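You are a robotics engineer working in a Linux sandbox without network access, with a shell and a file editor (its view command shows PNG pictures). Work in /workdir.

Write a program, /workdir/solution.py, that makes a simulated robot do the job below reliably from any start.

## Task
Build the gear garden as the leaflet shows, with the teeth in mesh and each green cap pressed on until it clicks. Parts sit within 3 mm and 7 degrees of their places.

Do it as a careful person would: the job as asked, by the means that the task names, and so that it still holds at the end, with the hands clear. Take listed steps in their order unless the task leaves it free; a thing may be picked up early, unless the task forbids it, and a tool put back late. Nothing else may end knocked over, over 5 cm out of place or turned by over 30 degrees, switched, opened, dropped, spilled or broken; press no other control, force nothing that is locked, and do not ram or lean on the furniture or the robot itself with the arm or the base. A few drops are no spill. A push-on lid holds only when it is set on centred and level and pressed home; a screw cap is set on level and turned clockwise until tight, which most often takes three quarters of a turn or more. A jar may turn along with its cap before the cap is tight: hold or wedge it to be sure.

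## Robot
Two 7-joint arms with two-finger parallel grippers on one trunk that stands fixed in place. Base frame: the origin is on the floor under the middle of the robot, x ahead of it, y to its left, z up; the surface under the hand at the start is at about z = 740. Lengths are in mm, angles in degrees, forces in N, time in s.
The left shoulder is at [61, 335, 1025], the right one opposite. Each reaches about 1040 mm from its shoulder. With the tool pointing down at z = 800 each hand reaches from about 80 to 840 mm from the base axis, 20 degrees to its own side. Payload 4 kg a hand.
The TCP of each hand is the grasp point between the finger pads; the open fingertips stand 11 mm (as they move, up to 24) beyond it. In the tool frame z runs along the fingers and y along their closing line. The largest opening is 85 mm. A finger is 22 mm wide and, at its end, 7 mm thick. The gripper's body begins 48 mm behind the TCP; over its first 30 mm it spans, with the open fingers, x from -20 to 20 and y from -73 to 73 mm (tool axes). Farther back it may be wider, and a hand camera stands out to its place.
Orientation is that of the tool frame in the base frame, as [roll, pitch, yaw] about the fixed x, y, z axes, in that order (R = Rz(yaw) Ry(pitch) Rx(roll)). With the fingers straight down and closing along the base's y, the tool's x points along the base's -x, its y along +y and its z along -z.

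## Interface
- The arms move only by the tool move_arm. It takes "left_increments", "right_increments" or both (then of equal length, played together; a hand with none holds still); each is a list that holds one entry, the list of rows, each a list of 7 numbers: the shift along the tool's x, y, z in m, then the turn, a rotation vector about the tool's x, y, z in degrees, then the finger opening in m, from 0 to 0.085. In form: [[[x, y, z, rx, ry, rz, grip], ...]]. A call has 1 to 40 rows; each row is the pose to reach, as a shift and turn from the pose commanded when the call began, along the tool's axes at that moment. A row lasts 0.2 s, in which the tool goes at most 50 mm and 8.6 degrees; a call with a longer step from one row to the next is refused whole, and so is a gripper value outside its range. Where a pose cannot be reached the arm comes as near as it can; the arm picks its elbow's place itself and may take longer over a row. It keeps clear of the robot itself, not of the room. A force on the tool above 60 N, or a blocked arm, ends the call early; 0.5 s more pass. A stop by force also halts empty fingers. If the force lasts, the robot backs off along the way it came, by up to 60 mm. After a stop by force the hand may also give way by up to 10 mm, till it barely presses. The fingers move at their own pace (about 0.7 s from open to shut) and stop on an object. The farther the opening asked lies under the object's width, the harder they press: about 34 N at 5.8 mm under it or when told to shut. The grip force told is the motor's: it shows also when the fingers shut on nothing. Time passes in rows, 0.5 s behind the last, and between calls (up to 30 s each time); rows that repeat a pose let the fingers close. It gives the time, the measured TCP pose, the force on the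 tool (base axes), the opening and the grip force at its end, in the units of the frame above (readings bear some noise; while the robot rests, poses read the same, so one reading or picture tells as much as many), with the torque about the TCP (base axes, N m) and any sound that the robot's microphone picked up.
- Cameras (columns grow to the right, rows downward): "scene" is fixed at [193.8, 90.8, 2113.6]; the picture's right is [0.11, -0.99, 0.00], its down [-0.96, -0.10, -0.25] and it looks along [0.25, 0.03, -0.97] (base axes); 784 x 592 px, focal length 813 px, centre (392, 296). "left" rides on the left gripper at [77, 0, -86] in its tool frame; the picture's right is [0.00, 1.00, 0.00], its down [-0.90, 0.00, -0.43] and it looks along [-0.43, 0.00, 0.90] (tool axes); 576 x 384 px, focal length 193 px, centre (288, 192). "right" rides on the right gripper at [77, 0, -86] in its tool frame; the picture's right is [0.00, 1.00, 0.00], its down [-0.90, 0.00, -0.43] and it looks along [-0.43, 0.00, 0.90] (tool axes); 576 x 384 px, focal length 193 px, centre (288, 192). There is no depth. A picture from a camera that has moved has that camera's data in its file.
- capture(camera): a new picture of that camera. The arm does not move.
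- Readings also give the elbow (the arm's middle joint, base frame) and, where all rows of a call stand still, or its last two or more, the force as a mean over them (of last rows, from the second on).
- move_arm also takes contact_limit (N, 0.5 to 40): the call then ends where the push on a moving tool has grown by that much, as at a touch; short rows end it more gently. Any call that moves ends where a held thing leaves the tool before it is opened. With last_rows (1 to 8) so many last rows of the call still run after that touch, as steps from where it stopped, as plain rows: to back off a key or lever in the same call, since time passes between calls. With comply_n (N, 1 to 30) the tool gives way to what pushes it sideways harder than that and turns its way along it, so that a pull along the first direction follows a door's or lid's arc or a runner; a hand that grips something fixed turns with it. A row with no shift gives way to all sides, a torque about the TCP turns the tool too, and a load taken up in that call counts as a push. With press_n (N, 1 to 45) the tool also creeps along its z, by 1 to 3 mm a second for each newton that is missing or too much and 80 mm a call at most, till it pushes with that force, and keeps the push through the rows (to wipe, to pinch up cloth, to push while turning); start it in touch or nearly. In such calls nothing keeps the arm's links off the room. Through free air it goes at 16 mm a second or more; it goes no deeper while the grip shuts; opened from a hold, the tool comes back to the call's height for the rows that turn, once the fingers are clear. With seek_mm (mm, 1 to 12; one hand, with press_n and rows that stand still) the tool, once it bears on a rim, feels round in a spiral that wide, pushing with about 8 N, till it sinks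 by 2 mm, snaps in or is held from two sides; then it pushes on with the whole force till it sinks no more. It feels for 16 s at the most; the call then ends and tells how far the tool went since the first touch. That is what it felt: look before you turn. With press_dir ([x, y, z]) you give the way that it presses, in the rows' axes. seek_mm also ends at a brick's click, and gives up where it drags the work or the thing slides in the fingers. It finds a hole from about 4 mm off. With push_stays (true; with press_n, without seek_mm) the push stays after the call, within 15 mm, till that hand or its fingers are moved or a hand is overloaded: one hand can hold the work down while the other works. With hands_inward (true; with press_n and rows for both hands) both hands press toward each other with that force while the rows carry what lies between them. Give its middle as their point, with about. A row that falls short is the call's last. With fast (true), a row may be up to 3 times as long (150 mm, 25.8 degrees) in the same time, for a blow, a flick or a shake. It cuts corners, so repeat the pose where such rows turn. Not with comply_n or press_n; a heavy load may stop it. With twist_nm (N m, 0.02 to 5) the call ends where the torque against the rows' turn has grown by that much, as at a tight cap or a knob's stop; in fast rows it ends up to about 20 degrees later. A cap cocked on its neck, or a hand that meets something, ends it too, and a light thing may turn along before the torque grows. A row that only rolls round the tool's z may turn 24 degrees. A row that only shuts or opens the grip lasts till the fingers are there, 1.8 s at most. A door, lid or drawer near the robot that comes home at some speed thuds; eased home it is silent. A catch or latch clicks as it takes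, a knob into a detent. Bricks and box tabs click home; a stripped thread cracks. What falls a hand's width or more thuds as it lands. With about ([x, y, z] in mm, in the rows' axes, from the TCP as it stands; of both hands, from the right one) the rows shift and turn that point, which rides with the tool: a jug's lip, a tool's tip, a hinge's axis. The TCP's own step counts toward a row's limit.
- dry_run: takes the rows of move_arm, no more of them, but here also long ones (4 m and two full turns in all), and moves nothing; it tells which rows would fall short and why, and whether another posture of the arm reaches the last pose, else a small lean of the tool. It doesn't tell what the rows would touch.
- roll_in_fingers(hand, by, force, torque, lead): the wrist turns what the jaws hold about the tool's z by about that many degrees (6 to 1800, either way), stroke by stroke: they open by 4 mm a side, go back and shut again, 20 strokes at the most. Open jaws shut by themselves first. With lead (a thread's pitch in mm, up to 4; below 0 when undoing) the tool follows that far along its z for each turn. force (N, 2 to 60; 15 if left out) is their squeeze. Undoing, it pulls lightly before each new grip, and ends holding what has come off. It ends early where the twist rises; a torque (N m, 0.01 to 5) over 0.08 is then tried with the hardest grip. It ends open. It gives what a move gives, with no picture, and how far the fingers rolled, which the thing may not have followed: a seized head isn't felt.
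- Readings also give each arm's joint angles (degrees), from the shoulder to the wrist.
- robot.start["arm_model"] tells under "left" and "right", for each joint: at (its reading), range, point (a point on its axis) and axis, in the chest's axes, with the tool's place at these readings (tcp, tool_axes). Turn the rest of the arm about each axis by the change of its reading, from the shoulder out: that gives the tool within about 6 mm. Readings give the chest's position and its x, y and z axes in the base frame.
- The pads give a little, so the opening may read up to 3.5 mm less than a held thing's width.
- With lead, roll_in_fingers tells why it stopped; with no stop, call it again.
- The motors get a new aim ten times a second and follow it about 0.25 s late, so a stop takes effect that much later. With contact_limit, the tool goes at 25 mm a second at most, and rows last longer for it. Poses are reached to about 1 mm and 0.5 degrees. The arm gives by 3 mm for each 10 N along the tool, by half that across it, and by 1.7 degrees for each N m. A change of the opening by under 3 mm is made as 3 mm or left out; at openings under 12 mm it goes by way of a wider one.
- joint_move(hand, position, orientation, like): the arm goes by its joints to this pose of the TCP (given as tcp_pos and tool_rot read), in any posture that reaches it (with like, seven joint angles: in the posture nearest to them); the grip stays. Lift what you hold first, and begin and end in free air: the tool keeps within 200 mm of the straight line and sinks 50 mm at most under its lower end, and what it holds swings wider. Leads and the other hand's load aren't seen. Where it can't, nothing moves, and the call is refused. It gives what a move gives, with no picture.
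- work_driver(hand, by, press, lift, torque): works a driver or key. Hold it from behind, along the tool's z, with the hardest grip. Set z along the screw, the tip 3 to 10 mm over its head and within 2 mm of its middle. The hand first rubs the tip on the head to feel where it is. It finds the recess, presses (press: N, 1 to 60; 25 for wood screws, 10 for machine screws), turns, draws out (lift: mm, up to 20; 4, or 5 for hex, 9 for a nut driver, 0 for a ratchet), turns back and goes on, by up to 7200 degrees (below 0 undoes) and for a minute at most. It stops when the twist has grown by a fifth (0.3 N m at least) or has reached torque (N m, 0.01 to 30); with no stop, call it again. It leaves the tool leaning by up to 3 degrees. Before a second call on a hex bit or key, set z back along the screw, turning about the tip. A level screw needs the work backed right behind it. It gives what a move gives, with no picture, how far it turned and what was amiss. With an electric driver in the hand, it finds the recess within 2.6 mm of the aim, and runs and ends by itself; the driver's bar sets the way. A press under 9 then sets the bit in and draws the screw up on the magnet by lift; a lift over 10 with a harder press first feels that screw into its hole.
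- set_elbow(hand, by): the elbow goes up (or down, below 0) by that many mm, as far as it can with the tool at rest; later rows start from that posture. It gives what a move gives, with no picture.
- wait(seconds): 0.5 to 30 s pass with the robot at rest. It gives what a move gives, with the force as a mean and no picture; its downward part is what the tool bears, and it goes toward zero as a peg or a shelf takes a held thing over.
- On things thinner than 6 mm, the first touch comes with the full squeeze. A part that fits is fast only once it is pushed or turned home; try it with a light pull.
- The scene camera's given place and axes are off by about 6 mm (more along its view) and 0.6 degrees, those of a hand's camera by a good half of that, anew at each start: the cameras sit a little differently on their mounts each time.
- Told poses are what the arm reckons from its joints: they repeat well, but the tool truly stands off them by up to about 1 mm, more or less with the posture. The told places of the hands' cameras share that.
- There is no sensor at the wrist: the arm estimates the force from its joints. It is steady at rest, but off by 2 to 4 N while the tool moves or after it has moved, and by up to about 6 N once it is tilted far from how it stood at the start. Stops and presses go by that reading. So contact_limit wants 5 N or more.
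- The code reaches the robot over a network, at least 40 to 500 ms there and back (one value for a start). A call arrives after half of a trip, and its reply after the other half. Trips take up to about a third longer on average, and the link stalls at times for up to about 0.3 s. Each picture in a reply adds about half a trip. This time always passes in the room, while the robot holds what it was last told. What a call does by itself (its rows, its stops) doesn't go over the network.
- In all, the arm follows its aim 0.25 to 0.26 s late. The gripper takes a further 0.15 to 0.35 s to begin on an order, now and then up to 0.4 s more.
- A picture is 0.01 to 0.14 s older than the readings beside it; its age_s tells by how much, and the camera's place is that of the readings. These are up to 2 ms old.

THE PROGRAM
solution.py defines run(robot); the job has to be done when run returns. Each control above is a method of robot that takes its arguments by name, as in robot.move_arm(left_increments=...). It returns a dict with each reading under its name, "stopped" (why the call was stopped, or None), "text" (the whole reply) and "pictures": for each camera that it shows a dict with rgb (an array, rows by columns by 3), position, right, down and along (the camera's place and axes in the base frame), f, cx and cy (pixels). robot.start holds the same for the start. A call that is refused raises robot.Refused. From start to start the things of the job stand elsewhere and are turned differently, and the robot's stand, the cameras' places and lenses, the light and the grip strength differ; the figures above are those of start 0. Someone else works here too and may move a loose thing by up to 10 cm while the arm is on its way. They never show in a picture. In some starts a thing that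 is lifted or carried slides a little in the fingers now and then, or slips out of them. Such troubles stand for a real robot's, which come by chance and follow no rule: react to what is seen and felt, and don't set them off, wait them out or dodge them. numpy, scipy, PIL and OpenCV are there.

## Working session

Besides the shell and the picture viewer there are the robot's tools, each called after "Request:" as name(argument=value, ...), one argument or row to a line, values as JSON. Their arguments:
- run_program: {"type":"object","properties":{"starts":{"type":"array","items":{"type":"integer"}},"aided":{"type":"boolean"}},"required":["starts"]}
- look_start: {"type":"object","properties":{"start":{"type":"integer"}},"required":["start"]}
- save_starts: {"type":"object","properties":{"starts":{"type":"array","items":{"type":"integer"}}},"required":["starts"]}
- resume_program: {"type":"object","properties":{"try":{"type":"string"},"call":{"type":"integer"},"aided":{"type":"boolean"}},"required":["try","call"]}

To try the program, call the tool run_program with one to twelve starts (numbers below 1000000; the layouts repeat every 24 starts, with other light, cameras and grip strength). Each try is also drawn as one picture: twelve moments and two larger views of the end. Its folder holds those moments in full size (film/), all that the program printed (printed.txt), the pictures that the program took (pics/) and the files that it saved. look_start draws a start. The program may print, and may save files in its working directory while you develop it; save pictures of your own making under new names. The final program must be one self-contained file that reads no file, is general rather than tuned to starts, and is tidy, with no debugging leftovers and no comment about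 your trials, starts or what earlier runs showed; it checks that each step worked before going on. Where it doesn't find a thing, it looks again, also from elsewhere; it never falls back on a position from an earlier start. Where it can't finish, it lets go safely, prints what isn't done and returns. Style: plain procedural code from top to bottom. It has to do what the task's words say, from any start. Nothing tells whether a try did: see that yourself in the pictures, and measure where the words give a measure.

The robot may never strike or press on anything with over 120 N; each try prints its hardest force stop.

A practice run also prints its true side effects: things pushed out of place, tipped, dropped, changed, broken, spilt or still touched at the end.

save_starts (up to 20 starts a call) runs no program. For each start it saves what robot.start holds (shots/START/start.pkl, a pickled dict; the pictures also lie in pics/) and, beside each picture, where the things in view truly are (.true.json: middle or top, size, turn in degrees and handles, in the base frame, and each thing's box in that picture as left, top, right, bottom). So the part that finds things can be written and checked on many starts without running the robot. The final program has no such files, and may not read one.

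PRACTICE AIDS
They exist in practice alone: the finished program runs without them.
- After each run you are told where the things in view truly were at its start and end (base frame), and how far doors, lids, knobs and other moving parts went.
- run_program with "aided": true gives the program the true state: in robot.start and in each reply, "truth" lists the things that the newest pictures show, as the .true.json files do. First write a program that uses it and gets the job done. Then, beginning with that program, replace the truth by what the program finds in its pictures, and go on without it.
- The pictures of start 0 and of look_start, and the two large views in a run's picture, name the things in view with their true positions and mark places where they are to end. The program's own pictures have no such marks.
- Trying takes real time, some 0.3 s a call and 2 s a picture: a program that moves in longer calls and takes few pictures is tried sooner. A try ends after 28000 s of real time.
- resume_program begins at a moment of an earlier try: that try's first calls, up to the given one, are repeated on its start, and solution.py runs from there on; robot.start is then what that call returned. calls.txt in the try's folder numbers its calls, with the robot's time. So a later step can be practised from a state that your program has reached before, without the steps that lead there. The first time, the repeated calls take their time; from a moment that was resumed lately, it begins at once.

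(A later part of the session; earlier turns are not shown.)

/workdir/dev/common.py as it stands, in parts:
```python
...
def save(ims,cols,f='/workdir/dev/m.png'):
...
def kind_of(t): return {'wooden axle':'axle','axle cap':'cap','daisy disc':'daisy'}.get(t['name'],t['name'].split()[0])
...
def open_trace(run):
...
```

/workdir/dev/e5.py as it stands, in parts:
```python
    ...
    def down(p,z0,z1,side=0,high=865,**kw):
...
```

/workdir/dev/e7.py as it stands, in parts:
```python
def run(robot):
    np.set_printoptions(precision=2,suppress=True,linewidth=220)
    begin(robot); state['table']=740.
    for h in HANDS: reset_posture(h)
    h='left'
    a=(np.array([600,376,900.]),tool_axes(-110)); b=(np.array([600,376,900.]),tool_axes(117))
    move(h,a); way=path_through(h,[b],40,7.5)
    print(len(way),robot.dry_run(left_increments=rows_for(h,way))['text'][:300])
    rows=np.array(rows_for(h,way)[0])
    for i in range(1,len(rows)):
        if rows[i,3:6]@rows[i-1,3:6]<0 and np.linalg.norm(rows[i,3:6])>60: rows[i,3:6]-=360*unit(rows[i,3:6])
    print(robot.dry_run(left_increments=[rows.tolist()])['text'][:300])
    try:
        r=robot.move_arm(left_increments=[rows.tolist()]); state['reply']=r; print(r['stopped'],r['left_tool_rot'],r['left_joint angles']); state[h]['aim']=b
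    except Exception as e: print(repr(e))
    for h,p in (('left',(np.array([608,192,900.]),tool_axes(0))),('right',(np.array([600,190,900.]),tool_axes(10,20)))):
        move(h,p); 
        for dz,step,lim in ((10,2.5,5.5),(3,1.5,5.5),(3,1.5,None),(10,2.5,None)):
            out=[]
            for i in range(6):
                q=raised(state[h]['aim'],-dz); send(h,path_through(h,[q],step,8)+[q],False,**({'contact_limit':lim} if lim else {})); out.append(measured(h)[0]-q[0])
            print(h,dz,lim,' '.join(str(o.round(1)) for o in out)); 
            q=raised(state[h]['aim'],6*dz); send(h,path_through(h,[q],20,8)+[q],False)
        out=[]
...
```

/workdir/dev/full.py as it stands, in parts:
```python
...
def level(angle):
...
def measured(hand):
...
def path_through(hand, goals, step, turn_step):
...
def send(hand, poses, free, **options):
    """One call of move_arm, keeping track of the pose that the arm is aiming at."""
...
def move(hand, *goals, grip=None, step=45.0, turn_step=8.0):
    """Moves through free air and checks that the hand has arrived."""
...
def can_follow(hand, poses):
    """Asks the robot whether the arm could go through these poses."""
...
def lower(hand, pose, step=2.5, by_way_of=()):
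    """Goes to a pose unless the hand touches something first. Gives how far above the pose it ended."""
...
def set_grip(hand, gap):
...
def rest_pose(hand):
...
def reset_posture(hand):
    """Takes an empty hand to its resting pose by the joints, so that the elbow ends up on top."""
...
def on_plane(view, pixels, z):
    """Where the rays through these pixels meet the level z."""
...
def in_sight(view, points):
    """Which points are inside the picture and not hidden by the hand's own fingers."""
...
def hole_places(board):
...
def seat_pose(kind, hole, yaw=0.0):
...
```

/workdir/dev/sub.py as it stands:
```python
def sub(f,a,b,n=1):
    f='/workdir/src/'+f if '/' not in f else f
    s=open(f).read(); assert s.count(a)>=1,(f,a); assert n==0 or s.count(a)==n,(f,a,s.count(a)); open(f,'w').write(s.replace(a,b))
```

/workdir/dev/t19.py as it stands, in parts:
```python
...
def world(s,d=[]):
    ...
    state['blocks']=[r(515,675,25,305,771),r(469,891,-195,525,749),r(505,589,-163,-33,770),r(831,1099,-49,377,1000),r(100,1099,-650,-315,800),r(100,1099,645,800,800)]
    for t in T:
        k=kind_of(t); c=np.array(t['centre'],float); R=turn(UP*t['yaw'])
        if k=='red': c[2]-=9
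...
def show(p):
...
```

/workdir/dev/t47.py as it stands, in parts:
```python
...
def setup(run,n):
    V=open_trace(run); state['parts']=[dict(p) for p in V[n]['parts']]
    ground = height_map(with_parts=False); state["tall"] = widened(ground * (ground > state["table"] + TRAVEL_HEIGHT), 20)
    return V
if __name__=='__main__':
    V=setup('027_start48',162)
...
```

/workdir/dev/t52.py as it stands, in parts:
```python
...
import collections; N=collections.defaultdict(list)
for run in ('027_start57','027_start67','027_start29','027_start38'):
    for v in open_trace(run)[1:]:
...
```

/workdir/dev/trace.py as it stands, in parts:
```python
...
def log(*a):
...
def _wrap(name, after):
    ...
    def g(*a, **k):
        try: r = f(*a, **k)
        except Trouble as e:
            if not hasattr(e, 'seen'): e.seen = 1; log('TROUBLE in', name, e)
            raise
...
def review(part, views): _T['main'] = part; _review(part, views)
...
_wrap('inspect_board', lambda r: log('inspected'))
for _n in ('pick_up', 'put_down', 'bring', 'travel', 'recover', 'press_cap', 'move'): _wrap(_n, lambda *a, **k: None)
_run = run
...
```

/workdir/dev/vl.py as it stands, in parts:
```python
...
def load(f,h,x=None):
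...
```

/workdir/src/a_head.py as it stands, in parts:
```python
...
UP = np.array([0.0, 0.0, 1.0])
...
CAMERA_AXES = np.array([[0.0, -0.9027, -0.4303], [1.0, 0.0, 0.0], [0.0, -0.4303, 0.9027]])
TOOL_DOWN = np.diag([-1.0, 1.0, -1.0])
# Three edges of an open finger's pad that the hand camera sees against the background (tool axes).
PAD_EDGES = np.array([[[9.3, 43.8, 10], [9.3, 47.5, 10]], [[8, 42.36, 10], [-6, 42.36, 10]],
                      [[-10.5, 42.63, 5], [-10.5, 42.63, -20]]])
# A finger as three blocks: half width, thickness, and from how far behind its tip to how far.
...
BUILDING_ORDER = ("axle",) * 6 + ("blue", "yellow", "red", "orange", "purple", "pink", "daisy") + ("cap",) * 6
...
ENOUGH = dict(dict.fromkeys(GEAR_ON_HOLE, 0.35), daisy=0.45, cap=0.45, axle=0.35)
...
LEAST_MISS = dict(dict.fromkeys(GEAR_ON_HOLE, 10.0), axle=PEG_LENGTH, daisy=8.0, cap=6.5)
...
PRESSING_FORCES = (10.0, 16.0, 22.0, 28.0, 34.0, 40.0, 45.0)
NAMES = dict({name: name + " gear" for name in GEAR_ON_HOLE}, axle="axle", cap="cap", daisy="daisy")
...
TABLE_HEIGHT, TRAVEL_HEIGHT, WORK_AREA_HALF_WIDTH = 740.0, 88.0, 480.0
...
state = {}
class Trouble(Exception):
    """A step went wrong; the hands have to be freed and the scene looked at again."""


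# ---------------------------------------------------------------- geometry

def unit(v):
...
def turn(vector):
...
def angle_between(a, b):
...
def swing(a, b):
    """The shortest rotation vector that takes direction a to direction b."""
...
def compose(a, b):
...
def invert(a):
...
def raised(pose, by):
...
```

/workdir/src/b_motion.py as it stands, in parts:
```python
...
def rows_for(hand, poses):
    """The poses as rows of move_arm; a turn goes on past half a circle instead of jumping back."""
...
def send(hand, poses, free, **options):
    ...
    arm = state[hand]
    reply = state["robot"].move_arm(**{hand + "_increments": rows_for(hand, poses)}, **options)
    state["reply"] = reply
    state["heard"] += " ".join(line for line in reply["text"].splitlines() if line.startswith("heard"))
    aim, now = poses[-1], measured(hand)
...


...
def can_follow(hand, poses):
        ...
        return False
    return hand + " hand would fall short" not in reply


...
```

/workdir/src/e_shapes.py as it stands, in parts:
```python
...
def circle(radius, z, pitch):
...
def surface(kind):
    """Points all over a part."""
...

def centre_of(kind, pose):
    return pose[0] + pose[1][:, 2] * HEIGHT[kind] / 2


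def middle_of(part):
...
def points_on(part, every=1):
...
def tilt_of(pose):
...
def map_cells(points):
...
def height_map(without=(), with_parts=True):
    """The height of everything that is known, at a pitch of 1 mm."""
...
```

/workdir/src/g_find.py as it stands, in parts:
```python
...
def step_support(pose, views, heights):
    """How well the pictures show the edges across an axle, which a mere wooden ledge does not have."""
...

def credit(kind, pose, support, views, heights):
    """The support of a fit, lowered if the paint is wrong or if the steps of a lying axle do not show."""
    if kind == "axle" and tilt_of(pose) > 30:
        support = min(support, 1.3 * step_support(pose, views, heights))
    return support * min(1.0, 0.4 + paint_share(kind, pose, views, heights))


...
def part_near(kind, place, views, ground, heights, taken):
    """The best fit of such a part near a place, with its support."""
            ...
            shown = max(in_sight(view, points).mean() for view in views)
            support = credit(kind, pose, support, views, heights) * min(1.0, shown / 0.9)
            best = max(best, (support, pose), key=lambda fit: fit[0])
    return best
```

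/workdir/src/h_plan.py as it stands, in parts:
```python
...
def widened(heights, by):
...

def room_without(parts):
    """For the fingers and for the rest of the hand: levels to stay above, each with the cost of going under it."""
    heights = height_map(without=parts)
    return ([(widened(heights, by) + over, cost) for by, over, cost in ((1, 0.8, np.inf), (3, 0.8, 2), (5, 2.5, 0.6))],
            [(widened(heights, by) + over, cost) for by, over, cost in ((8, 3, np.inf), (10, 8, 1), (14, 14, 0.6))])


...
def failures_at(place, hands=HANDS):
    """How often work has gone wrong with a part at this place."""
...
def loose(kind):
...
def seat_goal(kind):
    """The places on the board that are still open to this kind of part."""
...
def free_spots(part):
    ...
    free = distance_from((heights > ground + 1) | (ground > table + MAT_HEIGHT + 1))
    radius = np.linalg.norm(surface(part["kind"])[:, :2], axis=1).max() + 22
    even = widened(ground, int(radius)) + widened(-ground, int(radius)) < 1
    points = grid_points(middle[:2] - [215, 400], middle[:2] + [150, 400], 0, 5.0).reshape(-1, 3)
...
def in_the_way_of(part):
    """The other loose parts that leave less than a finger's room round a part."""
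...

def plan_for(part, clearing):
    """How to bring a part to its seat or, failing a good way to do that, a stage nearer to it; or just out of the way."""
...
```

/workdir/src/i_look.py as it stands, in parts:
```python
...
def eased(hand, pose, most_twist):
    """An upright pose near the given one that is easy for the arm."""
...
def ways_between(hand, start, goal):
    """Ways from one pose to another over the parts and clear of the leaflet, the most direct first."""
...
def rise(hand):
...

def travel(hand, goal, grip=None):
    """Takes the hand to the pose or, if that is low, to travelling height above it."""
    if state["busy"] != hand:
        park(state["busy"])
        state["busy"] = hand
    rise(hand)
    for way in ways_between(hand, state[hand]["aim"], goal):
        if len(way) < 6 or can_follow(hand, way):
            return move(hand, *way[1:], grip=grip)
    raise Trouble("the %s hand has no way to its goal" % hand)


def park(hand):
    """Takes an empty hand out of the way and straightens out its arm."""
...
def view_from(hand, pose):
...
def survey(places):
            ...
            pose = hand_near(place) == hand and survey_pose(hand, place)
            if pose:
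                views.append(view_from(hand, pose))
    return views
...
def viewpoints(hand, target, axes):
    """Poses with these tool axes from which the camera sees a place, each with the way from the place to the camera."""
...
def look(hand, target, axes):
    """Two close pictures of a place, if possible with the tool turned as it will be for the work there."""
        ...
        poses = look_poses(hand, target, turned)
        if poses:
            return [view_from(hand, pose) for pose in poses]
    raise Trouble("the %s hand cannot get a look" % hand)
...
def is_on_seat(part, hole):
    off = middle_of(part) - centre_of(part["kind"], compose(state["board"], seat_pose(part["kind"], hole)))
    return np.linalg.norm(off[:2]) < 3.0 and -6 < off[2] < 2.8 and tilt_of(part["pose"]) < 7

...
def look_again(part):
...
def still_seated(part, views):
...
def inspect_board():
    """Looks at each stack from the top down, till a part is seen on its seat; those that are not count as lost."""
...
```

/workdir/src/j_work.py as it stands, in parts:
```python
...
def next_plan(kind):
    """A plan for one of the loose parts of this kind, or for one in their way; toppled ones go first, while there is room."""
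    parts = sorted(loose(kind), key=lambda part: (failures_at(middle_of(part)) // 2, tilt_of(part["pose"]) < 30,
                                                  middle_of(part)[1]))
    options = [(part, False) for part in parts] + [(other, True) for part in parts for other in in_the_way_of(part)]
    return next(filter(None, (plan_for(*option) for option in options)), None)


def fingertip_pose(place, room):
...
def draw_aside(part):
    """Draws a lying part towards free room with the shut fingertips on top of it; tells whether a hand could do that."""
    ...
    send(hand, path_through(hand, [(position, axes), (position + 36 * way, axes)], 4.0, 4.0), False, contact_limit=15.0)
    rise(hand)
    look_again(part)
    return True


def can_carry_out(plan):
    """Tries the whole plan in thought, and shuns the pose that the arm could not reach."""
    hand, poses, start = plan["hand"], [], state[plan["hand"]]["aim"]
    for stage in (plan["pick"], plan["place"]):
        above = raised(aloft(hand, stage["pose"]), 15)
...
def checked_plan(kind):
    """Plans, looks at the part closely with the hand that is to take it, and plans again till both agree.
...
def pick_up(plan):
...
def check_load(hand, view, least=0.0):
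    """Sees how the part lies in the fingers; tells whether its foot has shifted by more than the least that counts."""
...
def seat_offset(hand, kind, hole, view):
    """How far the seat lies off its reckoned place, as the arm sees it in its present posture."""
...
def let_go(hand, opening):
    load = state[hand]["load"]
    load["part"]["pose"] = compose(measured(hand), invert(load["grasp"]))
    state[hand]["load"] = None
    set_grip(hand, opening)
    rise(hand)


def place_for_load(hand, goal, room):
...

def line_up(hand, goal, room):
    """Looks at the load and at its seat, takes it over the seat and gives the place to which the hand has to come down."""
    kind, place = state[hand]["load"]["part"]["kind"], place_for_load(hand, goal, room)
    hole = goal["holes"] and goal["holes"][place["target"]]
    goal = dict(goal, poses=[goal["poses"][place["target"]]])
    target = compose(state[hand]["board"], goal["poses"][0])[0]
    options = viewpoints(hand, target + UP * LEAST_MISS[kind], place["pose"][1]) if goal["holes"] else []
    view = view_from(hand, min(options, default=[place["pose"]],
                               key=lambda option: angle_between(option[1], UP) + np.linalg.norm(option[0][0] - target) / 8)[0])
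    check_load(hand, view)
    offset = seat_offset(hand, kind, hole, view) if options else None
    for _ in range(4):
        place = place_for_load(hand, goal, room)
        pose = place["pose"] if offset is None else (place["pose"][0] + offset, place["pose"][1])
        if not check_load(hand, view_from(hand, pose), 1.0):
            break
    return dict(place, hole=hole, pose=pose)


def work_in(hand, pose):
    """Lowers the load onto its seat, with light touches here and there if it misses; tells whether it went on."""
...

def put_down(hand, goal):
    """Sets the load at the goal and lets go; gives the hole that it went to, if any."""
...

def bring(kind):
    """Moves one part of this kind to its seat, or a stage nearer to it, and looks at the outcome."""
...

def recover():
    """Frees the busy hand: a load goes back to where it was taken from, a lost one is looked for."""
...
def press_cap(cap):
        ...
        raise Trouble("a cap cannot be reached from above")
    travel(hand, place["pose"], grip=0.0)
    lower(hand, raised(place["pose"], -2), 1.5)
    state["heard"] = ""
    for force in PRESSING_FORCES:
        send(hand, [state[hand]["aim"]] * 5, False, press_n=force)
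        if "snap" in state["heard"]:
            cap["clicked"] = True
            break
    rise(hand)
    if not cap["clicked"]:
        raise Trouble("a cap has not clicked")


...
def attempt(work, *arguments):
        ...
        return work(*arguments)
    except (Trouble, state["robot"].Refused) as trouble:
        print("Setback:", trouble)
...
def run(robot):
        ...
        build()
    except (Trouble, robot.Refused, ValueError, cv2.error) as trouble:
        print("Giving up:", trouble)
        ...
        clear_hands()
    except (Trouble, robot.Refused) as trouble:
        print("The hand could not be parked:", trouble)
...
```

```bash
cd /workdir/dev && python - <<'E'
from sub import sub
sub('g_find.py','''def credit(kind, pose, support, views, heights):
    """The support of a fit, lowered if the paint is wrong or if the steps of a lying axle do not show."""
    if kind == "axle" and tilt_of(pose) > 30:
        support = min(support, 1.3 * step_support(pose, views, heights))
''','''def off_the_ground(kind, pose, heights):
    """How far a part would be sunk into the ground, or afloat over it and over the other parts."""
    points = pose[0] + surface(kind)[::7] @ pose[1].T
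    cells = map_cells(points + circle(4, 0, 3)[:, None])
    return max(np.max(height_map(with_parts=False)[cells].min(0) - points[:, 2]), np.min(points[:, 2] - heights[cells]))


def credit(kind, pose, support, views, heights):
    """The support of a fit, lowered if the paint is wrong, or if a lying axle shows no steps or could not rest so."""
    if kind == "axle" and tilt_of(pose) > 30:
        support = min(support, 1.3 * step_support(pose, views, heights))
        support /= 1 + (max(off_the_ground(kind, pose, heights) - 1.5, 0) / 4) ** 2
''')
sub('i_look.py','''    support = credit(kind, pose, support, views, heights)
    if support < 0.85 * ENOUGH[kind]:
''','''    support = credit(kind, pose, support, views, heights)
    if kind == "axle" and part["hole"] is None and support < 0.5:
        taken = [middle_of(other) for other in state["parts"] if other is not part]
        afresh = part_near(kind, middle_of(part), views, height_map(with_parts=False), heights, taken)
        support, pose = max((support, pose), afresh, key=lambda fit: fit[0])
    if support < 0.85 * ENOUGH[kind]:
''')
sub('i_look.py','''    return np.linalg.norm(off[:2]) < 3.0 and -6 < off[2] < 2.8 and tilt_of(part["pose"]) < 7''',
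'''    lowest = -2.7 if part["kind"] in GEAR_ON_HOLE else -6
    return np.linalg.norm(off[:2]) < 3.0 and lowest < off[2] < 2.8 and tilt_of(part["pose"]) < 7''')
sub('i_look.py','''def travel(hand, goal, grip=None):
    """Takes the hand to the pose or, if that is low, to travelling height above it."""
    if state["busy"] != hand:
        park(state["busy"])
        state["busy"] = hand
    rise(hand)
    for way in ways_between(hand, state[hand]["aim"], goal):
        if len(way) < 6 or can_follow(hand, way):
            return move(hand, *way[1:], grip=grip)
    raise Trouble("the %s hand has no way to its goal" % hand)
''','''def way_to(hand, goal):
    """Parks the other hand, lifts this one and gives a way to the goal that the arm can follow; or None."""
    if state["busy"] != hand:
        park(state["busy"])
        state["busy"] = hand
    rise(hand)
    return next((way[1:] for way in ways_between(hand, state[hand]["aim"], goal) if can_follow(hand, way)), None)


def travel(hand, goal, grip=None):
    """Takes the hand to the pose or, if that is low, to travelling height above it."""
    way = way_to(hand, goal)
    if not way:
        raise Trouble("the %s hand has no way to its goal" % hand)
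    move(hand, *way, grip=grip)
''')
sub('i_look.py','''    rise(hand)
    for way in ways_between(hand, state[hand]["aim"], rest_pose(hand)):
        if can_follow(hand, way):
            move(hand, *way[1:], grip=85.0)
            break
    else:
        move(hand, raised(eased(hand, state[hand]["aim"], 175), 120))
    reset_posture(hand)
''','''    way = way_to(hand, rest_pose(hand))
    move(hand, *way or [raised(eased(hand, state[hand]["aim"], 175), 120)], grip=85.0)
    reset_posture(hand)
''')
sub('i_look.py','''        if poses:
            return [view_from(hand, pose) for pose in poses]''','''        if poses and all(way_to(hand, pose) for pose in poses):
            return [view_from(hand, pose) for pose in poses]''')
sub('i_look.py','''            if pose:
                views.append(view_from(hand, pose))''','''            if pose and way_to(hand, pose):
                views.append(view_from(hand, pose))''')
sub('h_plan.py','''def room_without(parts):
    """For the fingers and for the rest of the hand: levels to stay above, each with the cost of going under it."""
    heights = height_map(without=parts)
    return ([(widened(heights, by) + over, cost) for by, over, cost in ((1, 0.8, np.inf), (3, 0.8, 2), (5, 2.5, 0.6))],
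            [(widened(heights, by) + over, cost) for by, over, cost in ((8, 3, np.inf), (10, 8, 1), (14, 14, 0.6))])''',
'''def room_without(parts, at_a_pinch=False):
    """For the fingers and for the rest of the hand: levels to stay above, each with the cost of going under it."""
    heights = height_map(without=parts)
    fingers = [(0, -1, np.inf), (1, 0.8, 5)] if at_a_pinch else [(1, 0.8, np.inf)]
    body = [(5, 1, np.inf), (8, 3, 5)] if at_a_pinch else [(8, 3, np.inf)]
    return [[(widened(heights, by) + over, cost) for by, over, cost in margins]
            for margins in (fingers + [(3, 0.8, 2), (5, 2.5, 0.6)], body + [(10, 8, 1), (14, 14, 0.6)])]''')
sub('j_work.py','''    """A plan for one of the loose parts of this kind, or for one in their way; toppled ones go first, while there is room."""
    parts = sorted(loose(kind), key=lambda part: (failures_at(middle_of(part)) // 2, tilt_of(part["pose"]) < 30,
                                                  middle_of(part)[1]))
    options = [(part, False) for part in parts] + [(other, True) for part in parts for other in in_the_way_of(part)]
''','''    """A plan for one of the loose parts of this kind, or for one in their way; toppled ones go first, while there is room."""
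    parts = sorted(loose(kind), key=lambda part: (failures_at(middle_of(part)) // 2, not covers_seat(part, kind),
                                                  tilt_of(part["pose"]) < 30, middle_of(part)[1]))
    strays = [part for part in state["parts"] if part["kind"] != kind and part["hole"] is None and covers_seat(part, kind)]
    options = [(part, True) for part in strays] + [(part, False) for part in parts]
    options += [(other, True) for part in parts for other in in_the_way_of(part)]
''')
sub('h_plan.py','''def plan_for(part, clearing):''','''def covers_seat(part, kind):
    """Whether a loose part lies where one of that kind is to go."""
    seats = hole_places(state["board"])[seat_goal(kind)["holes"], :2]
    return bool(np.any(np.linalg.norm(points_on(part, 37)[:, None, :2] - seats, axis=-1) < radius_of(kind) + 3))


def plan_for(part, clearing):''')
sub('h_plan.py','''    radius = np.linalg.norm(surface(part["kind"])[:, :2], axis=1).max() + 22
''','''    radius = radius_of(part["kind"]) + 22
''')
sub('e_shapes.py','''def centre_of(kind, pose):''','''def radius_of(kind):
    return np.linalg.norm(surface(kind)[:, :2], axis=1).max()


def centre_of(kind, pose):''')
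s=open('/workdir/src/j_work.py').read()
a=s.index('def line_up('); b=s.index('def work_in(')
s=s[:a]+'''def line_up(hand, goal, room):
    """Looks at the load and at its seat, takes it over the seat and gives the place to which the hand has to come down."""
    kind, place = state[hand]["load"]["part"]["kind"], place_for_load(hand, goal, room)
    hole, seat = goal["holes"][place["target"]], goal["poses"][place["target"]]
    target = compose(state[hand]["board"], seat)[0]
    options = viewpoints(hand, target + UP * LEAST_MISS[kind], place["pose"][1])
    view = view_from(hand, min(options, default=[place["pose"]],
                               key=lambda option: angle_between(option[1], UP) + np.linalg.norm(option[0][0] - target) / 8)[0])
    check_load(hand, view)
    offset = seat_offset(hand, kind, hole, view) if options else None
    for _ in range(4):
        place = place_for_load(hand, dict(goal, poses=[seat]), room)
        pose = place["pose"] if offset is None else (place["pose"][0] + offset, place["pose"][1])
        if not check_load(hand, view_from(hand, pose), 1.0):
            break
    return dict(place, pose=pose, seen=offset is not None)


'''+s[b:]
a=s.index('def put_down('); b=s.index('def recover(')
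s=s[:a]+'''def put_on_seat(hand, goal, room):
    """Sets the load on one of the goal's seats and lets go; a second go is only made if the seat is still to be seen."""
    for again in (False, True):
        place = line_up(hand, goal, room)
        if (place["seen"] or not again) and work_in(hand, raised(place["pose"], 0.3)):
            return let_go(hand, place["opening"])
    raise Trouble("the %s would not go on its seat" % NAMES[state[hand]["load"]["part"]["kind"]])


def put_aside(hand, goal, room):
    """Sets the load down on one of the goal's free spots; a part that leans but a little then rights itself."""
    part, place = state[hand]["load"]["part"], place_for_load(hand, goal, room)
    travel(hand, place["pose"])
    if lower(hand, raised(place["pose"], -0.7)) > 12:
        raise Trouble("the spot for the %s is not free" % NAMES[part["kind"]])
    let_go(hand, place["opening"])
    if tilt_of(part["pose"]) < 30:
        part["pose"] = part["pose"][0], turn(swing(part["pose"][1][:, 2], UP)) @ part["pose"][1]


def bring(kind):
    """Moves one part of this kind to its seat, or a stage nearer to it, and looks at the outcome."""
    plan = checked_plan(kind)
    if not plan:
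        return
    part, hand, count = plan["part"], plan["hand"], len(seated(kind))
    if failures_at(middle_of(part)) % 4 == 3 and draw_aside(part):
        raise Trouble("the %s lay awkwardly and has been drawn aside" % NAMES[part["kind"]])
    pick_up(plan)
    room = room_without([part], at_a_pinch=True)
    if not plan["goal"]["holes"]:
        return put_aside(hand, plan["goal"], room)
    state["heard"] = ""
    put_on_seat(hand, plan["goal"], room)
    part["clicked"] = has_clicked()
    views = look(hand, middle_of(part), state[hand]["aim"][1])
    review(part, views)
    if len(seated(kind)) == count:
        look_again(part)
    if len(seated(kind)) == count:
        inspect_board()
        raise Trouble("the %s is not on its seat" % NAMES[kind])
    for gear in (gear for name in GEAR_ON_HOLE for gear in seated(name) if kind in GEAR_ON_HOLE and name != kind):
        still_seated(gear, views)


'''+s[b:]
open('/workdir/src/j_work.py','w').write(s)
sub('j_work.py','''    load = state[hand]["load"]
    load["part"]["pose"] = compose(measured(hand), invert(load["grasp"]))
    state[hand]["load"] = None
    set_grip(hand, opening)''','''    load = state[hand]["load"]
    if state["reply"]["stopped"]:
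        send(hand, [raised(state[hand]["aim"], 1.0)] * 2, False)
    load["part"]["pose"] = compose(measured(hand), invert(load["grasp"]))
    state[hand]["load"] = None
    set_grip(hand, opening)''')
sub('j_work.py','''    travel(hand, place["pose"], grip=0.0)
    lower(hand, raised(place["pose"], -2), 1.5)
    state["heard"] = ""
    for force in PRESSING_FORCES:
        send(hand, [state[hand]["aim"]] * 5, False, press_n=force)
        if "snap" in state["heard"]:
            cap["clicked"] = True
            break
    rise(hand)
    if not cap["clicked"]:''','''    travel(hand, place["pose"], grip=0.0)
    state["heard"] = ""
    lower(hand, raised(place["pose"], -2), 1.5)
    for force in PRESSING_FORCES:
        over_middle = np.r_[place["pose"][0][:2], state[hand]["aim"][0][2]], state[hand]["aim"][1]
        send(hand, [over_middle] * 5, False, press_n=force)
        if has_clicked():
            break
    cap["clicked"] = has_clicked()
    send(hand, path_through(hand, [raised(state[hand]["aim"], 8 + ARM_GIVE * force)], 15.0, 8.0), True)
    rise(hand)
    if not cap["clicked"]:''')
sub('j_work.py','''def bring(kind):''','''def has_clicked():
    return state["heard"].rfind("snap") > state["heard"].rfind("pop")


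def bring(kind):''')
sub('a_head.py','''TOOL_DOWN = np.diag([-1.0, 1.0, -1.0])
''','''TOOL_DOWN = np.diag([-1.0, 1.0, -1.0])
# How far the arm's aim sinks under the tool for each newton that it presses with.
ARM_GIVE = 0.7
''')
sub('/workdir/dev/trace.py',"'put_down', ","'put_aside', 'put_on_seat', ")
E
cd .. && ./mk.sh dev/trace.py; grep -n "def park" -A8 src/i_look.py; grep -h "refit.*True.*\(red\|yellow\|blue\|orange\|purple\|pink\) \[.* 78[0-9]\.[0-9]\] " runs/02[3-7]*/log.txt | sed 's/.*True \([0-9.]*\) \([a-z]*\) \[[^]]* \(78[0-9.]*\)\].*/\2 \3/' | awk '{z=$2-($1=="blue"?783:787); printf "%.1f\n", z}' | sort -n | awk '{a[NR]=$1} END{print NR, a[1],a[2],a[3],a[4],a[5],a[int(NR/2)],a[NR-1],a[NR]}'
```

```text
64:def park(hand):
65-    """Takes an empty hand out of the way and straightens out its arm."""
66-    way = way_to(hand, rest_pose(hand))
67-    move(hand, *way or [raised(eased(hand, state[hand]["aim"], 175), 120)], grip=85.0)
68-    reset_posture(hand)
69-
70-
71-# ---------------------------------------------------------------- looking
72-
67 -5.4 -4.4 -3.6 -1.7 -1.5 -0.6 1.1 1.9
```

```bash
cd /workdir && grep -n "refit.*True.*\(red\|yellow\|orange\|purple\|pink\) \[.* 78[0-3]\.[0-9]\] " runs/02[3-7]*/log.txt | cut -c1-170; cd dev && python - <<'E'
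from sub import sub
sub('b_motion.py','''    reply = state["robot"].move_arm(**{hand + "_increments": rows_for(hand, poses)}, **options)
    state["reply"] = reply
''','''    try:
        reply = state["reply"] = state["robot"].move_arm(**{hand + "_increments": rows_for(hand, poses)}, **options)
    except state["robot"].Refused as refusal:
        raise Trouble("a move was refused: %s" % refusal)
''')
sub('b_motion.py','''return hand + " hand would fall short" not in reply''','''return "would fall short" not in reply["text"]''')
sub('a_head.py','''    """A step went wrong; the hands have to be freed and the scene looked at again."""
''','''    """A step went wrong; the hands have to be freed and the scene looked at again."""


SETBACKS = (Trouble, ValueError, LookupError, StopIteration, cv2.error)
''')
sub('j_work.py','except (Trouble, state["robot"].Refused) as trouble:','except SETBACKS as trouble:',2)
sub('j_work.py','except (Trouble, robot.Refused, ValueError, cv2.error) as trouble:','except SETBACKS as trouble:')
sub('j_work.py','except (Trouble, robot.Refused) as trouble:','except SETBACKS as trouble:')
sub('/workdir/dev/trace.py','''        except Trouble as e:
            if not hasattr(e, 'seen'): e.seen = 1; log('TROUBLE in', name, e)''','''        except Exception as e:
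            if not hasattr(e, 'seen'): e.seen = 1; log('TROUBLE in', name, e if isinstance(e, Trouble) else 'BUG ' + traceback.format_exc())''')
sub('/workdir/dev/t19.py','''    for t in T:
        k=kind_of(t); c''','''    ground = height_map(with_parts=False); state["tall"] = widened(ground * (ground > state["table"] + TRAVEL_HEIGHT), 20)
    for t in T:
        k=kind_of(t); c''')
E
cat > t40.py <<'E'
from t19 import *
rng=np.random.default_rng(0); worst=[]
for s in range(24):
    world(s); out=[]
    for kind in BUILDING_ORDER[:13]:
        part=loose(kind)[0]
        if kind=='axle':
            h=seat_goal(kind)['holes'][0]; part.update(hole=h,pose=compose(state['board'],seat_pose(kind,h))); continue
        p=plan_for(part,False); txt=kind[:3]+('[t%d]'%tilt_of(part['pose']) if tilt_of(part['pose'])>3 else '')+str(middle_of(part)[:2].round().astype(int).tolist())
        if not p: out.append(txt+' NONE'); state['parts']=[q for q in state['parts'] if q is not part]; continue
        if p['cost']>7.5 or not p['goal']['holes']: out.append(txt+' '+show(p))
        if not p['goal']['holes']:
            part['pose']=compose(p['place']['pose'],invert(p['grasp'])); p=plan_for(part,False); out.append('then '+show(p))
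        part['pose']=compose(p['place']['pose'],invert(p['grasp'])); part['hole']=p['goal']['holes'][0]
    print(s,' | '.join(out),flush=True)
E
timeout 570 python t40.py
```

```text
runs/023_start27/log.txt:165:  833  936    refit #152 True 0.62 orange [530.  185.8 782.6] t0 h32 err [ 1.  -0.2 -0.4] t0 yaw 0.5
runs/027_start57/log.txt:184:  950 1016    refit #163 True 0.52 pink [588.7 162.  783.4] t4 h28 err [0.7 0.  0.4] t0 yaw -0.1
runs/027_start57/log.txt:280: 1490 1742    refit #240 True 0.38 pink [588.5 162.  781.6] t4 h28 err [ 0.5  0.  -1.4] t0 yaw -0.2
0 blu[t17][464, 420] l8.7:5>14v | pin[773, 232] l9.2:0>0
1 
2 
3 blu[775, 362] l8.4:19v>19v | yel[752, 138] l8.2:0>0
4 
5 ora[t16][457, 272] l9.0:3v>19v | pin[765, 316] l7.8:4v>4v
6 ora[t14][453, 310] l9.3:5^>9v
7 
8 yel[764, 374] l7.6:4v>4v
9 ora[t14][453, 349] l8.5:5^>9v | pin[769, 314] l8.1:0>0
10 yel[758, 162] l8.2:0>0
11 
12 ora[t14][454, 376] l9.4:10v>4^
13 ora[t14][450, 302] l8.4:4^>9v
14 ora[t15][455, 261] l10.3:6^>9v
15 
16 pin[769, 163] l8.3:4v>4v
17 
18 ora[t17][457, 370] l10.1:6v>19v
19 
20 
21 
22 yel[763, 328] l7.9:4v>4v
23 ora[t17][456, 224] r8.5:12v>4^ | pin[775, 300] l8.7:0>0
```

```bash
cd /workdir/dev && cat > t54.py <<'E'
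from t19 import *
rng=np.random.default_rng(1); n=0; t0=time.time()
while time.time()-t0<520:
    s=int(rng.integers(24)); world(s); i=int(rng.integers(6,14)); kind=BUILDING_ORDER[i]
    for k in BUILDING_ORDER[:i]:
        part=loose(k)[0]; g=seat_goal(k); part.update(hole=g['holes'][0],pose=compose(state['board'],g['poses'][0]))
    part=loose(kind)[0]; H=height_map(without=[part])
    for _ in range(200):
        c=middle_of(part)+level(rng.uniform(0,360))*rng.uniform(40,100); z=H[map_cells(c)]
        pose=(np.array([c[0],c[1],z]),turn(UP*rng.uniform(0,360))); pts=pose[0]+surface(kind)@pose[1].T
        if z<750 and H[map_cells(pts+circle(2,0,2)[:,None])].max()<z+.5: break
    else: continue
    part['pose']=pose; n+=1
    p=plan_for(part,False)
    if not p or p['cost']>11 or not p['goal']['holes']: print(s,kind,(pose[0]-[0,state['board'][0][1]-165,0]).round(),p and show(p),[o['kind'] for o in in_the_way_of(part)],flush=True)
print(n)
E
timeout 570 python t54.py
```

```text
21 daisy [ 703. -160.  749.] r12.6:9^>9^ ['cap']
22 daisy [ 748. -140.  749.] r12.6:9^>9^ []
16 daisy [ 685. -149.  749.] r12.6:9^>9^ ['cap']
5 daisy [ 721. -140.  749.] r12.7:9^>9^ ['cap']
16 daisy [ 691. -151.  749.] r12.6:9^>9^ ['cap']
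12 daisy [ 688. -109.  749.] r12.6:9^>9^ []
16 pink [792. 209. 749.] None ['cap']
17 daisy [ 788. -139.  749.] r8.9:9^>9^(spot) []
19 daisy [778. -51. 749.] None []
17 daisy [753. -18. 749.] r10.5:9v>9v(spot) []
12 daisy [ 848. -140.  749.] None []
4 daisy [791. -51. 749.] None []
22 daisy [712. -72. 749.] r12.6:9^>9^ []
5 daisy [733. -44. 749.] r12.6:9^>9^ []
15 daisy [ 782. -152.  749.] r12.8:9^>10^ []
5 yellow [809. 393. 749.] None []
20 daisy [831. -91. 749.] None []
1 daisy [750. -42. 749.] r10.1:9v>9v(spot) []
18 daisy [747. -28. 749.] r10.2:9v>9v(spot) ['cap']
21 daisy [ 714. -151.  749.] r12.7:9^>9^ ['cap']
7 daisy [ 721. -127.  749.] r12.7:9^>9^ ['cap']
21 daisy [823. -75. 749.] None []
2 daisy [776. -52. 749.] None []
10 daisy [796.  -2. 749.] None []
22 yellow [800. 352. 749.] None []
14 daisy [815. -91. 749.] None []
4 daisy [764.  -9. 749.] None []
4 daisy [795. -12. 749.] None []
22 yellow [788. 363. 749.] None []
22 blue [798. 173. 749.] None ['cap']
3 daisy [ 699. -141.  749.] r12.6:9^>9^ []
8 daisy [794. -33. 749.] None []
18 yellow [793. 364. 749.] None []
2 yellow [797. 303. 749.] None []
7 daisy [802. -52. 749.] None []
18 daisy [ 735. -162.  749.] r12.6:9^>9^ ['cap']
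9 daisy [ 741. -187.  749.] r7.9:4^>4^(spot) ['cap']
12 daisy [ 852. -129.  749.] None []
7 daisy [783. -53. 749.] None []
13 daisy [ 797. -121.  749.] None []
10 yellow [796. 168. 749.] None []
12 yellow [838. 416. 749.] None []
16 daisy [ 786. -189.  749.] r12.7:9^>9^ []
11 daisy [834. -76. 749.] None []
18 daisy [797. -59. 749.] None []
22 daisy [ 757. -182.  749.] r12.6:9^>9^ []
20 daisy [806. -79. 749.] None []
8 daisy [ 812. -114.  749.] None []
17 daisy [ 807. -103.  749.] None []
21 daisy [ 706. -148.  749.] r12.7:9^>9^ ['cap']
4 daisy [761. -33. 749.] None []
17 daisy [819. -90. 749.] None []
13 daisy [ 801. -167.  749.] None []
8 daisy [ 799. -166.  749.] r9.3:9^>9^(spot) ['cap']
17 daisy [ 761. -150.  749.] r12.6:9^>9^ []
10 daisy [824. -77. 749.] None []
5 daisy [826. -86. 749.] None []
15 daisy [ 794. -177.  749.] r9.0:9^>9^(spot) []
5 daisy [794. -69. 749.] None []
14 blue [795. 353. 749.] None []
23 daisy [728. -26. 749.] r9.1:9v>9v(spot) ['cap']
22 yellow [805. 288. 749.] None []
18 daisy [803. -19. 749.] None []
14 purple [837. 572. 740.] l13.6:24^>25^(spot) []
22 daisy [ 831. -136.  749.] None []
23 daisy [ 695. -158.  749.] r12.6:9^>9^ []
15 daisy [ 745. -189.  749.] r12.6:9^>9^ []
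21 yellow [787. 281. 749.] None []
4 daisy [ 701. -117.  749.] r12.6:9^>10^ []
12 daisy [709. -83. 749.] r12.6:9^>9^ []
3 daisy [759. -49. 749.] None ['cap']
3 daisy [ 725. -123.  749.] r12.6:9^>9^ []
15 daisy [805. -12. 749.] None []
14 daisy [744. -58. 749.] r8.8:9v>9v(spot) []
7 daisy [ 732. -123.  749.] r12.7:9^>9^ ['cap']
18 daisy [808. -88. 749.] None []
22 daisy [806. -39. 749.] None []
22 daisy [ 746. -168.  749.] r12.6:9^>9^ []
1 daisy [785. -32. 749.] None []
18 daisy [ 712. -109.  749.] r12.7:9^>9^ ['cap']
13 daisy [ 754. -141.  749.] r8.2:9^>9^(spot) []
23 cap [814. 244. 749.] l11.7:55^>55^ []
18 daisy [ 765. -150.  749.] r12.6:9^>9^ []
22 yellow [787. 250. 749.] None []
16 daisy [759. -19. 749.] None []
17 blue [775. 325. 749.] l11.0:14v>14v ['yellow']
12 daisy [815. -79. 749.] None []
12 daisy [ 860. -112.  749.] None []
19 daisy [804. -63. 749.] None []
21 daisy [ 786. -187.  749.] r12.8:9^>9^ []
4 daisy [786. -44. 749.] None []
14 daisy [779. -19. 749.] None []
12 daisy [ 797. -153.  749.] r9.9:9^>9^(spot) []
18 yellow [843. 439. 749.] None []
1 daisy [ 737. -179.  749.] r12.6:9^>9^ []
12 daisy [ 712. -121.  749.] r12.6:9^>9^ []
2 daisy [ 819. -138.  749.] None []
7 red [775. 415. 749.] None ['purple']
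1 daisy [ 671. -123.  749.] r12.6:9^>9^ []
12 yellow [802. 298. 749.] None []
9 pink [798. 182. 749.] l11.3:9v>10v []
13 daisy [ 826. -115.  749.] None []
21 daisy [805. -69. 749.] None []
13 yellow [803. 139. 749.] None []
14 daisy [ 686. -153.  749.] r12.6:9^>9^ ['cap']
20 daisy [778. -44. 749.] None ['cap']
23 daisy [ 819. -117.  749.] None []
22 daisy [ 753. -138.  749.] r12.6:9^>9^ []
15 daisy [805. -28. 749.] None []
18 daisy [772. -35. 749.] None []
0 daisy [ 854. -104.  749.] None []
0 daisy [ 817. -110.  749.] None []
3 daisy [ 798. -129.  749.] r10.4:9^>9^(spot) []
18 purple [848. 511. 749.] l11.1:24^>24^(spot) []
10 purple [868. 446. 749.] None []
11 daisy [ 728. -145.  749.] r12.6:9^>9^ []
4 daisy [ 695. -144.  749.] r12.6:9^>9^ ['cap']
12 daisy [ 759. -159.  749.] r12.6:9^>9^ []
15 daisy [732. -64. 749.] r12.6:9^>9^ ['cap']
22 yellow [794. 279. 749.] None []
2 daisy [ 707. -130.  749.] r12.8:9^>9^ ['cap', 'cap']
4 daisy [ 688. -122.  749.] r12.6:9^>9^ ['cap']
4 purple [829. 574. 740.] l10.3:24v>24v(spot) []
6 yellow [797. 294. 749.] None []
14 purple [843. 453. 749.] None []
15 daisy [ 776. -157.  749.] r12.6:9^>9^ []
15 daisy [ 806. -182.  749.] r10.0:9^>9^(spot) []
2 daisy [762. -11. 749.] None []
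17 daisy [779. -37. 749.] None []
3 blue [816. 409. 749.] None []
8 daisy [741. -60. 749.] r9.3:9v>9v(spot) []
22 daisy [ 705. -170.  749.] r12.6:9^>9^ []
15 daisy [ 728. -138.  749.] r12.6:9^>9^ ['cap']
18 daisy [737. -26. 749.] r11.3:9v>9v(spot) ['cap']
6 daisy [721. -94. 749.] r12.6:9^>10^ []
2 daisy [781. -14. 749.] None []
18 daisy [ 816. -122.  749.] None []
8 daisy [855. -83. 749.] None []
15 daisy [ 766. -161.  749.] r12.6:9^>9^ []
20 daisy [ 825. -102.  749.] None []
0 daisy [ 805. -100.  749.] None []
13 daisy [688. -97. 749.] r6.3:0>0(spot) ['cap', 'cap']
19 pink [796. 307. 749.] None []
0 daisy [ 775. -146.  749.] r12.7:9^>9^ []
17 daisy [753. -40. 749.] None []
23 daisy [783.  -7. 749.] None []
12 daisy [842. -82. 749.] None []
0 daisy [784. -45. 749.] None []
11 daisy [ 727. -154.  749.] r12.6:9^>9^ []
18 daisy [845. -99. 749.] None []
6 daisy [ 796. -149.  749.] r9.7:9^>9^(spot) []
3 daisy [857. -93. 749.] None []
17 daisy [ 727. -131.  749.] r12.6:9^>9^ []
10 daisy [ 837. -124.  749.] None []
22 blue [768. 258. 749.] l12.1:19v>19v []
3 blue [843. 427. 749.] None []
9 daisy [802. -75. 749.] None []
2 daisy [ 685. -139.  749.] r12.6:9^>10^ []
3 yellow [792. 105. 749.] None []
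18 daisy [782. -52. 749.] None []
5 daisy [ 783. -142.  749.] r8.7:9^>9^(spot) ['cap']
23 daisy [ 741. -153.  749.] r12.6:9^>9^ []
22 blue [763. 275. 749.] None ['yellow']
17 daisy [ 766. -190.  749.] r12.6:9^>9^ []
21 daisy [ 698. -145.  749.] r12.7:9^>9^ ['cap']
4 daisy [783. -50. 749.] None []
10 daisy [ 828. -146.  749.] None []
21 daisy [ 786. -174.  749.] r13.0:9^>9^ []
22 daisy [ 750. -145.  749.] r12.6:9^>9^ []
11 daisy [707. -84. 749.] r12.6:9^>9^ ['cap']
23 daisy [775. -54. 749.] None []
16 daisy [ 722. -116.  749.] r12.6:9^>9^ []
6 daisy [794. -11. 749.] None []
2 daisy [725. -39. 749.] r12.6:9^>9^ ['cap']
14 daisy [751. -12. 749.] None []
20 daisy [830. -76. 749.] None []
10 daisy [796. -56. 749.] None []
22 blue [791. 278. 749.] None ['yellow']
22 daisy [796. -38. 749.] None []
0 daisy [ 689. -129.  749.] r12.6:9^>9^ []
18 daisy [ 710. -102.  749.] r12.7:9^>9^ ['cap']
11 daisy [763. -31. 749.] None ['cap']
16 cap [817. 276. 749.] None []
22 daisy [ 834. -120.  749.] None []
3 daisy [ 679. -118.  749.] r12.6:9^>9^ []
4 daisy [ 824. -108.  749.] None []
20 purple [853. 465. 749.] None []
17 daisy [ 740. -134.  749.] r12.6:9^>9^ []
19 daisy [ 834. -165.  749.] None []
18 yellow [824. 422. 749.] None []
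2 yellow [795. 254. 749.] l11.3:9v>9v []
23 daisy [727. -53. 749.] r8.2:4v>4v(spot) ['cap']
11 daisy [ 770. -152.  749.] r12.6:9^>9^ []
12 daisy [801. -66. 749.] None ['cap']
4 daisy [800. -62. 749.] None []
5 daisy [801. -23. 749.] None []
3 blue [778. 305. 749.] None []
1 daisy [ 707. -170.  749.] r12.6:9^>9^ []
1 daisy [ 761. -160.  749.] r12.6:9^>9^ []
6 daisy [706. -93. 749.] r12.6:9^>9^ []
12 daisy [ 760. -185.  749.] r12.6:9^>10^ []
2 daisy [ 795. -168.  749.] r9.2:9^>9^(spot) ['cap']
16 pink [795. 198. 749.] None ['cap']
6 daisy [ 816. -157.  749.] None []
12 daisy [ 742. -182.  749.] r12.6:9^>9^ []
6 daisy [ 842. -133.  749.] None []
10 yellow [805. 226. 749.] None []
6 daisy [764. -52. 749.] r10.2:9v>9v(spot) []
2 daisy [793. -17. 749.] None []
12 daisy [ 767. -194.  749.] r12.6:9^>9^ []
17 daisy [ 679. -139.  749.] r12.6:9^>9^ []
7 daisy [ 712. -156.  749.] r12.6:9^>9^ ['cap']
0 daisy [ 850. -114.  749.] None []
13 yellow [804. 246. 749.] None []
17 daisy [746. -50. 749.] r9.1:9v>9v(spot) []
16 daisy [750. -39. 749.] r9.8:9v>10v(spot) []
22 daisy [744. -52. 749.] r9.2:9^>9^(spot) []
12 yellow [783. 298. 749.] None []
12 daisy [ 847. -145.  749.] None []
20 daisy [ 826. -161.  749.] None []
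17 blue [779. 203. 749.] None []
2 daisy [ 760. -188.  749.] r12.7:9^>9^ ['cap']
4 daisy [795. -67. 749.] None []
8 daisy [ 815. -118.  749.] None []
4 daisy [767. -53. 749.] None []
17 blue [772. 249. 749.] None []
12 yellow [803. 385. 749.] None []
14 daisy [ 816. -151.  749.] None []
2 daisy [814. -70. 749.] None []
12 daisy [ 834. -143.  749.] None []
22 yellow [780. 395. 749.] None ['purple']
17 blue [777. 345. 749.] None ['yellow']
16 daisy [749. -35. 749.] None []
4 daisy [807. -88. 749.] None []
16 daisy [797. -60. 749.] None []
0 daisy [ 714. -107.  749.] r12.6:9^>9^ ['cap']
21 daisy [ 763. -161.  749.] r12.6:9^>9^ []
9 pink [796. 259. 749.] None []
21 daisy [ 782. -176.  749.] r12.7:9^>9^ []
21 daisy [792. -27. 749.] None []
12 daisy [ 706. -142.  749.] r12.6:9^>9^ []
15 cap [817. 219. 749.] l11.6:50^>50^ []
8 daisy [720. -63. 749.] r12.6:9^>9^ []
10 yellow [803. 214. 749.] None []
15 daisy [755.   2. 749.] None []
0 daisy [741. -44. 749.] r8.6:9^>9^(spot) ['cap']
11 daisy [ 709. -167.  749.] r12.6:9^>9^ []
17 daisy [ 765. -166.  749.] r12.6:9^>9^ []
22 daisy [ 811. -174.  749.] None []
22 yellow [791. 278. 749.] None []
3 daisy [ 688. -127.  749.] r12.6:9^>9^ []
15 yellow [808. 395. 749.] None []
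12 daisy [ 790. -146.  749.] r9.2:9^>9^(spot) []
6 daisy [ 821. -144.  749.] None []
11 daisy [ 804. -121.  749.] None []
2 daisy [740. -52. 749.] r8.6:9^>9^(spot) ['cap']
6 daisy [784. -51. 749.] None []
12 daisy [717. -97. 749.] r12.6:9^>9^ []
23 pink [794. 341. 749.] None []
13 pink [791. 301. 749.] None []
3 daisy [731. -58. 749.] r8.7:9^>9^(spot) ['cap']
13 yellow [799. 223. 749.] None []
22 blue [764. 266. 749.] None ['yellow']
8 daisy [785. -12. 749.] None []
2 daisy [743. -18. 749.] r9.8:9v>9v(spot) []
16 daisy [787. -26. 749.] None []
17 daisy [ 683. -138.  749.] r12.6:9^>9^ []
22 daisy [798. -68. 749.] None []
6 yellow [800. 334. 749.] None []
3 daisy [ 804. -141.  749.] None []
23 daisy [ 696. -120.  749.] r12.6:9^>9^ []
0 daisy [738. -12. 749.] r9.2:9^>9^(spot) ['cap']
0 daisy [ 786. -174.  749.] r12.9:9^>9^ []
23 pink [796. 262. 749.] None []
22 blue [789. 254. 749.] None []
23 daisy [ 779. -162.  749.] r12.7:9^>9^ []
17 daisy [ 837. -102.  749.] None []
17 daisy [815. -66. 749.] None []
13 daisy [ 739. -130.  749.] r8.2:9^>9^(spot) ['cap']
4 daisy [794. -51. 749.] None []
13 yellow [792. 148. 749.] None []
15 daisy [ 804. -138.  749.] None []
7 daisy [768. -24. 749.] None []
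11 daisy [784. -47. 749.] None ['cap']
10 daisy [ 848. -144.  749.] None []
14 daisy [ 794. -132.  749.] r9.9:9^>9^(spot) []
11 daisy [803. -86. 749.] None []
7 daisy [702. -66. 749.] r12.7:9^>9^ ['cap']
6 daisy [787. -49. 749.] None []
13 daisy [789. -42. 749.] None []
23 daisy [ 827. -111.  749.] None []
22 daisy [716. -56. 749.] r12.6:9^>9^ []
17 daisy [ 720. -120.  749.] r12.6:9^>9^ []
0 daisy [ 750. -190.  749.] r12.6:9^>9^ []
17 yellow [799. 376. 749.] None []
22 blue [796. 240. 749.] None []
13 yellow [803. 217. 749.] None []
8 yellow [800. 306. 749.] l11.4:9v>9v []
18 daisy [ 804. -141.  749.] None []
21 yellow [786. 321. 749.] None []
0 daisy [ 813. -164.  749.] None []
13 daisy [ 791. -127.  749.] None []
17 daisy [714. -79. 749.] r12.6:9^>9^ []
17 daisy [ 726. -155.  749.] r12.6:9^>9^ []
4 daisy [ 808. -158.  749.] None []
8 yellow [832. 427. 749.] None []
6 yellow [803. 367. 749.] None []
19 daisy [ 842. -120.  749.] None []
17 yellow [796. 360. 749.] None []
17 daisy [721. -81. 749.] r12.6:9^>9^ []
11 daisy [ 821. -136.  749.] None []
12 daisy [ 848. -125.  749.] None []
16 daisy [ 816. -171.  749.] None []
0 daisy [794. -21. 749.] None []
6 daisy [734. -60. 749.] r12.7:9^>9^ []
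2 yellow [797. 301. 749.] None []
0 daisy [ 770. -135.  749.] r12.7:9^>9^ []
19 daisy [816. -70. 749.] None []
4 daisy [ 805. -124.  749.] None []
2604
```

```bash
cd /workdir/dev && cat > t55.py <<'E'
from common import *
V=open_trace('027_start38')
c=np.array([850,-49+state['board'][0][1]-165,800.])
vs=[v for v in V[1:] if in_sight(v,c) and v['at'][0]>700 and v['at'][1]<c[1]-40]
vs.sort(key=lambda v:-v['at'][0])
print([(V.index(v) if 0 else v['time'],v['at'].round().tolist()) for v in vs[:3]])
sc=cv2.imread('/workdir/shots/14/pics/000_scene.png')[...,::-1]
save([cv2.resize(sc[60:444,110:686],None,fx=1,fy=1)]+[v['rgb'] for v in vs[:2]],3)
E
rm -f m.png; timeout 200 python t55.py
```

```text
[(919.3, [808.0, -112.0, 910.0]), (1055.2, [780.0, -116.0, 955.0]), (911.5, [754.0, -156.0, 957.0])]
```

View /workdir/dev/m.png

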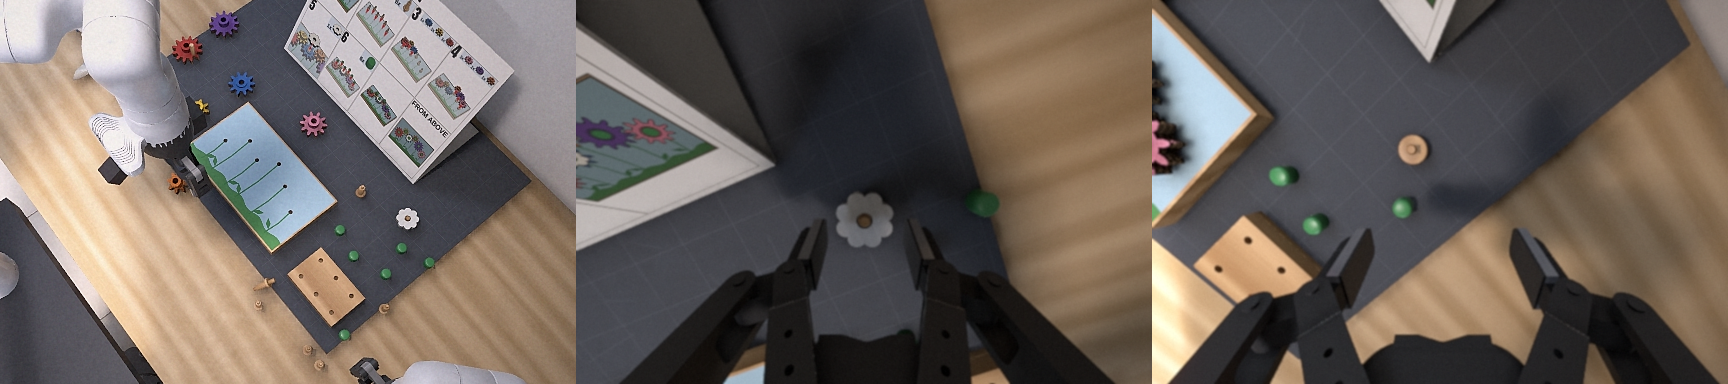

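```bash
cd /workdir/dev && cat > t55.py <<'E'
from common import *
V=open_trace('027_start38')
for t,pix in ((919.3,[(199,165),(64,0),(0,247)]),(911.5,[(1430-1152,61),(1381-1152,0)])):
    v=[v for v in V[1:] if v['time']==t][0]; foot=on_plane(v,pix[0],749); print('foot',foot)
    q=on_plane(v,pix[1],749); s=(foot[1]-v['at'][1])/(q[1]-v['at'][1]); p=v['at']+s*(q-v['at']); print(p,np.degrees(np.arctan2(p[0]-foot[0],p[2]-foot[2])))
E
timeout 200 python t55.py
```

```text
foot [828.88 -41.47 749.  ]
[915.09 -41.47 803.72] 57.593228188933395
foot [ 843.14 -180.93  749.  ]
[1897.86 -180.93 -589.47] 141.76184313289485
```

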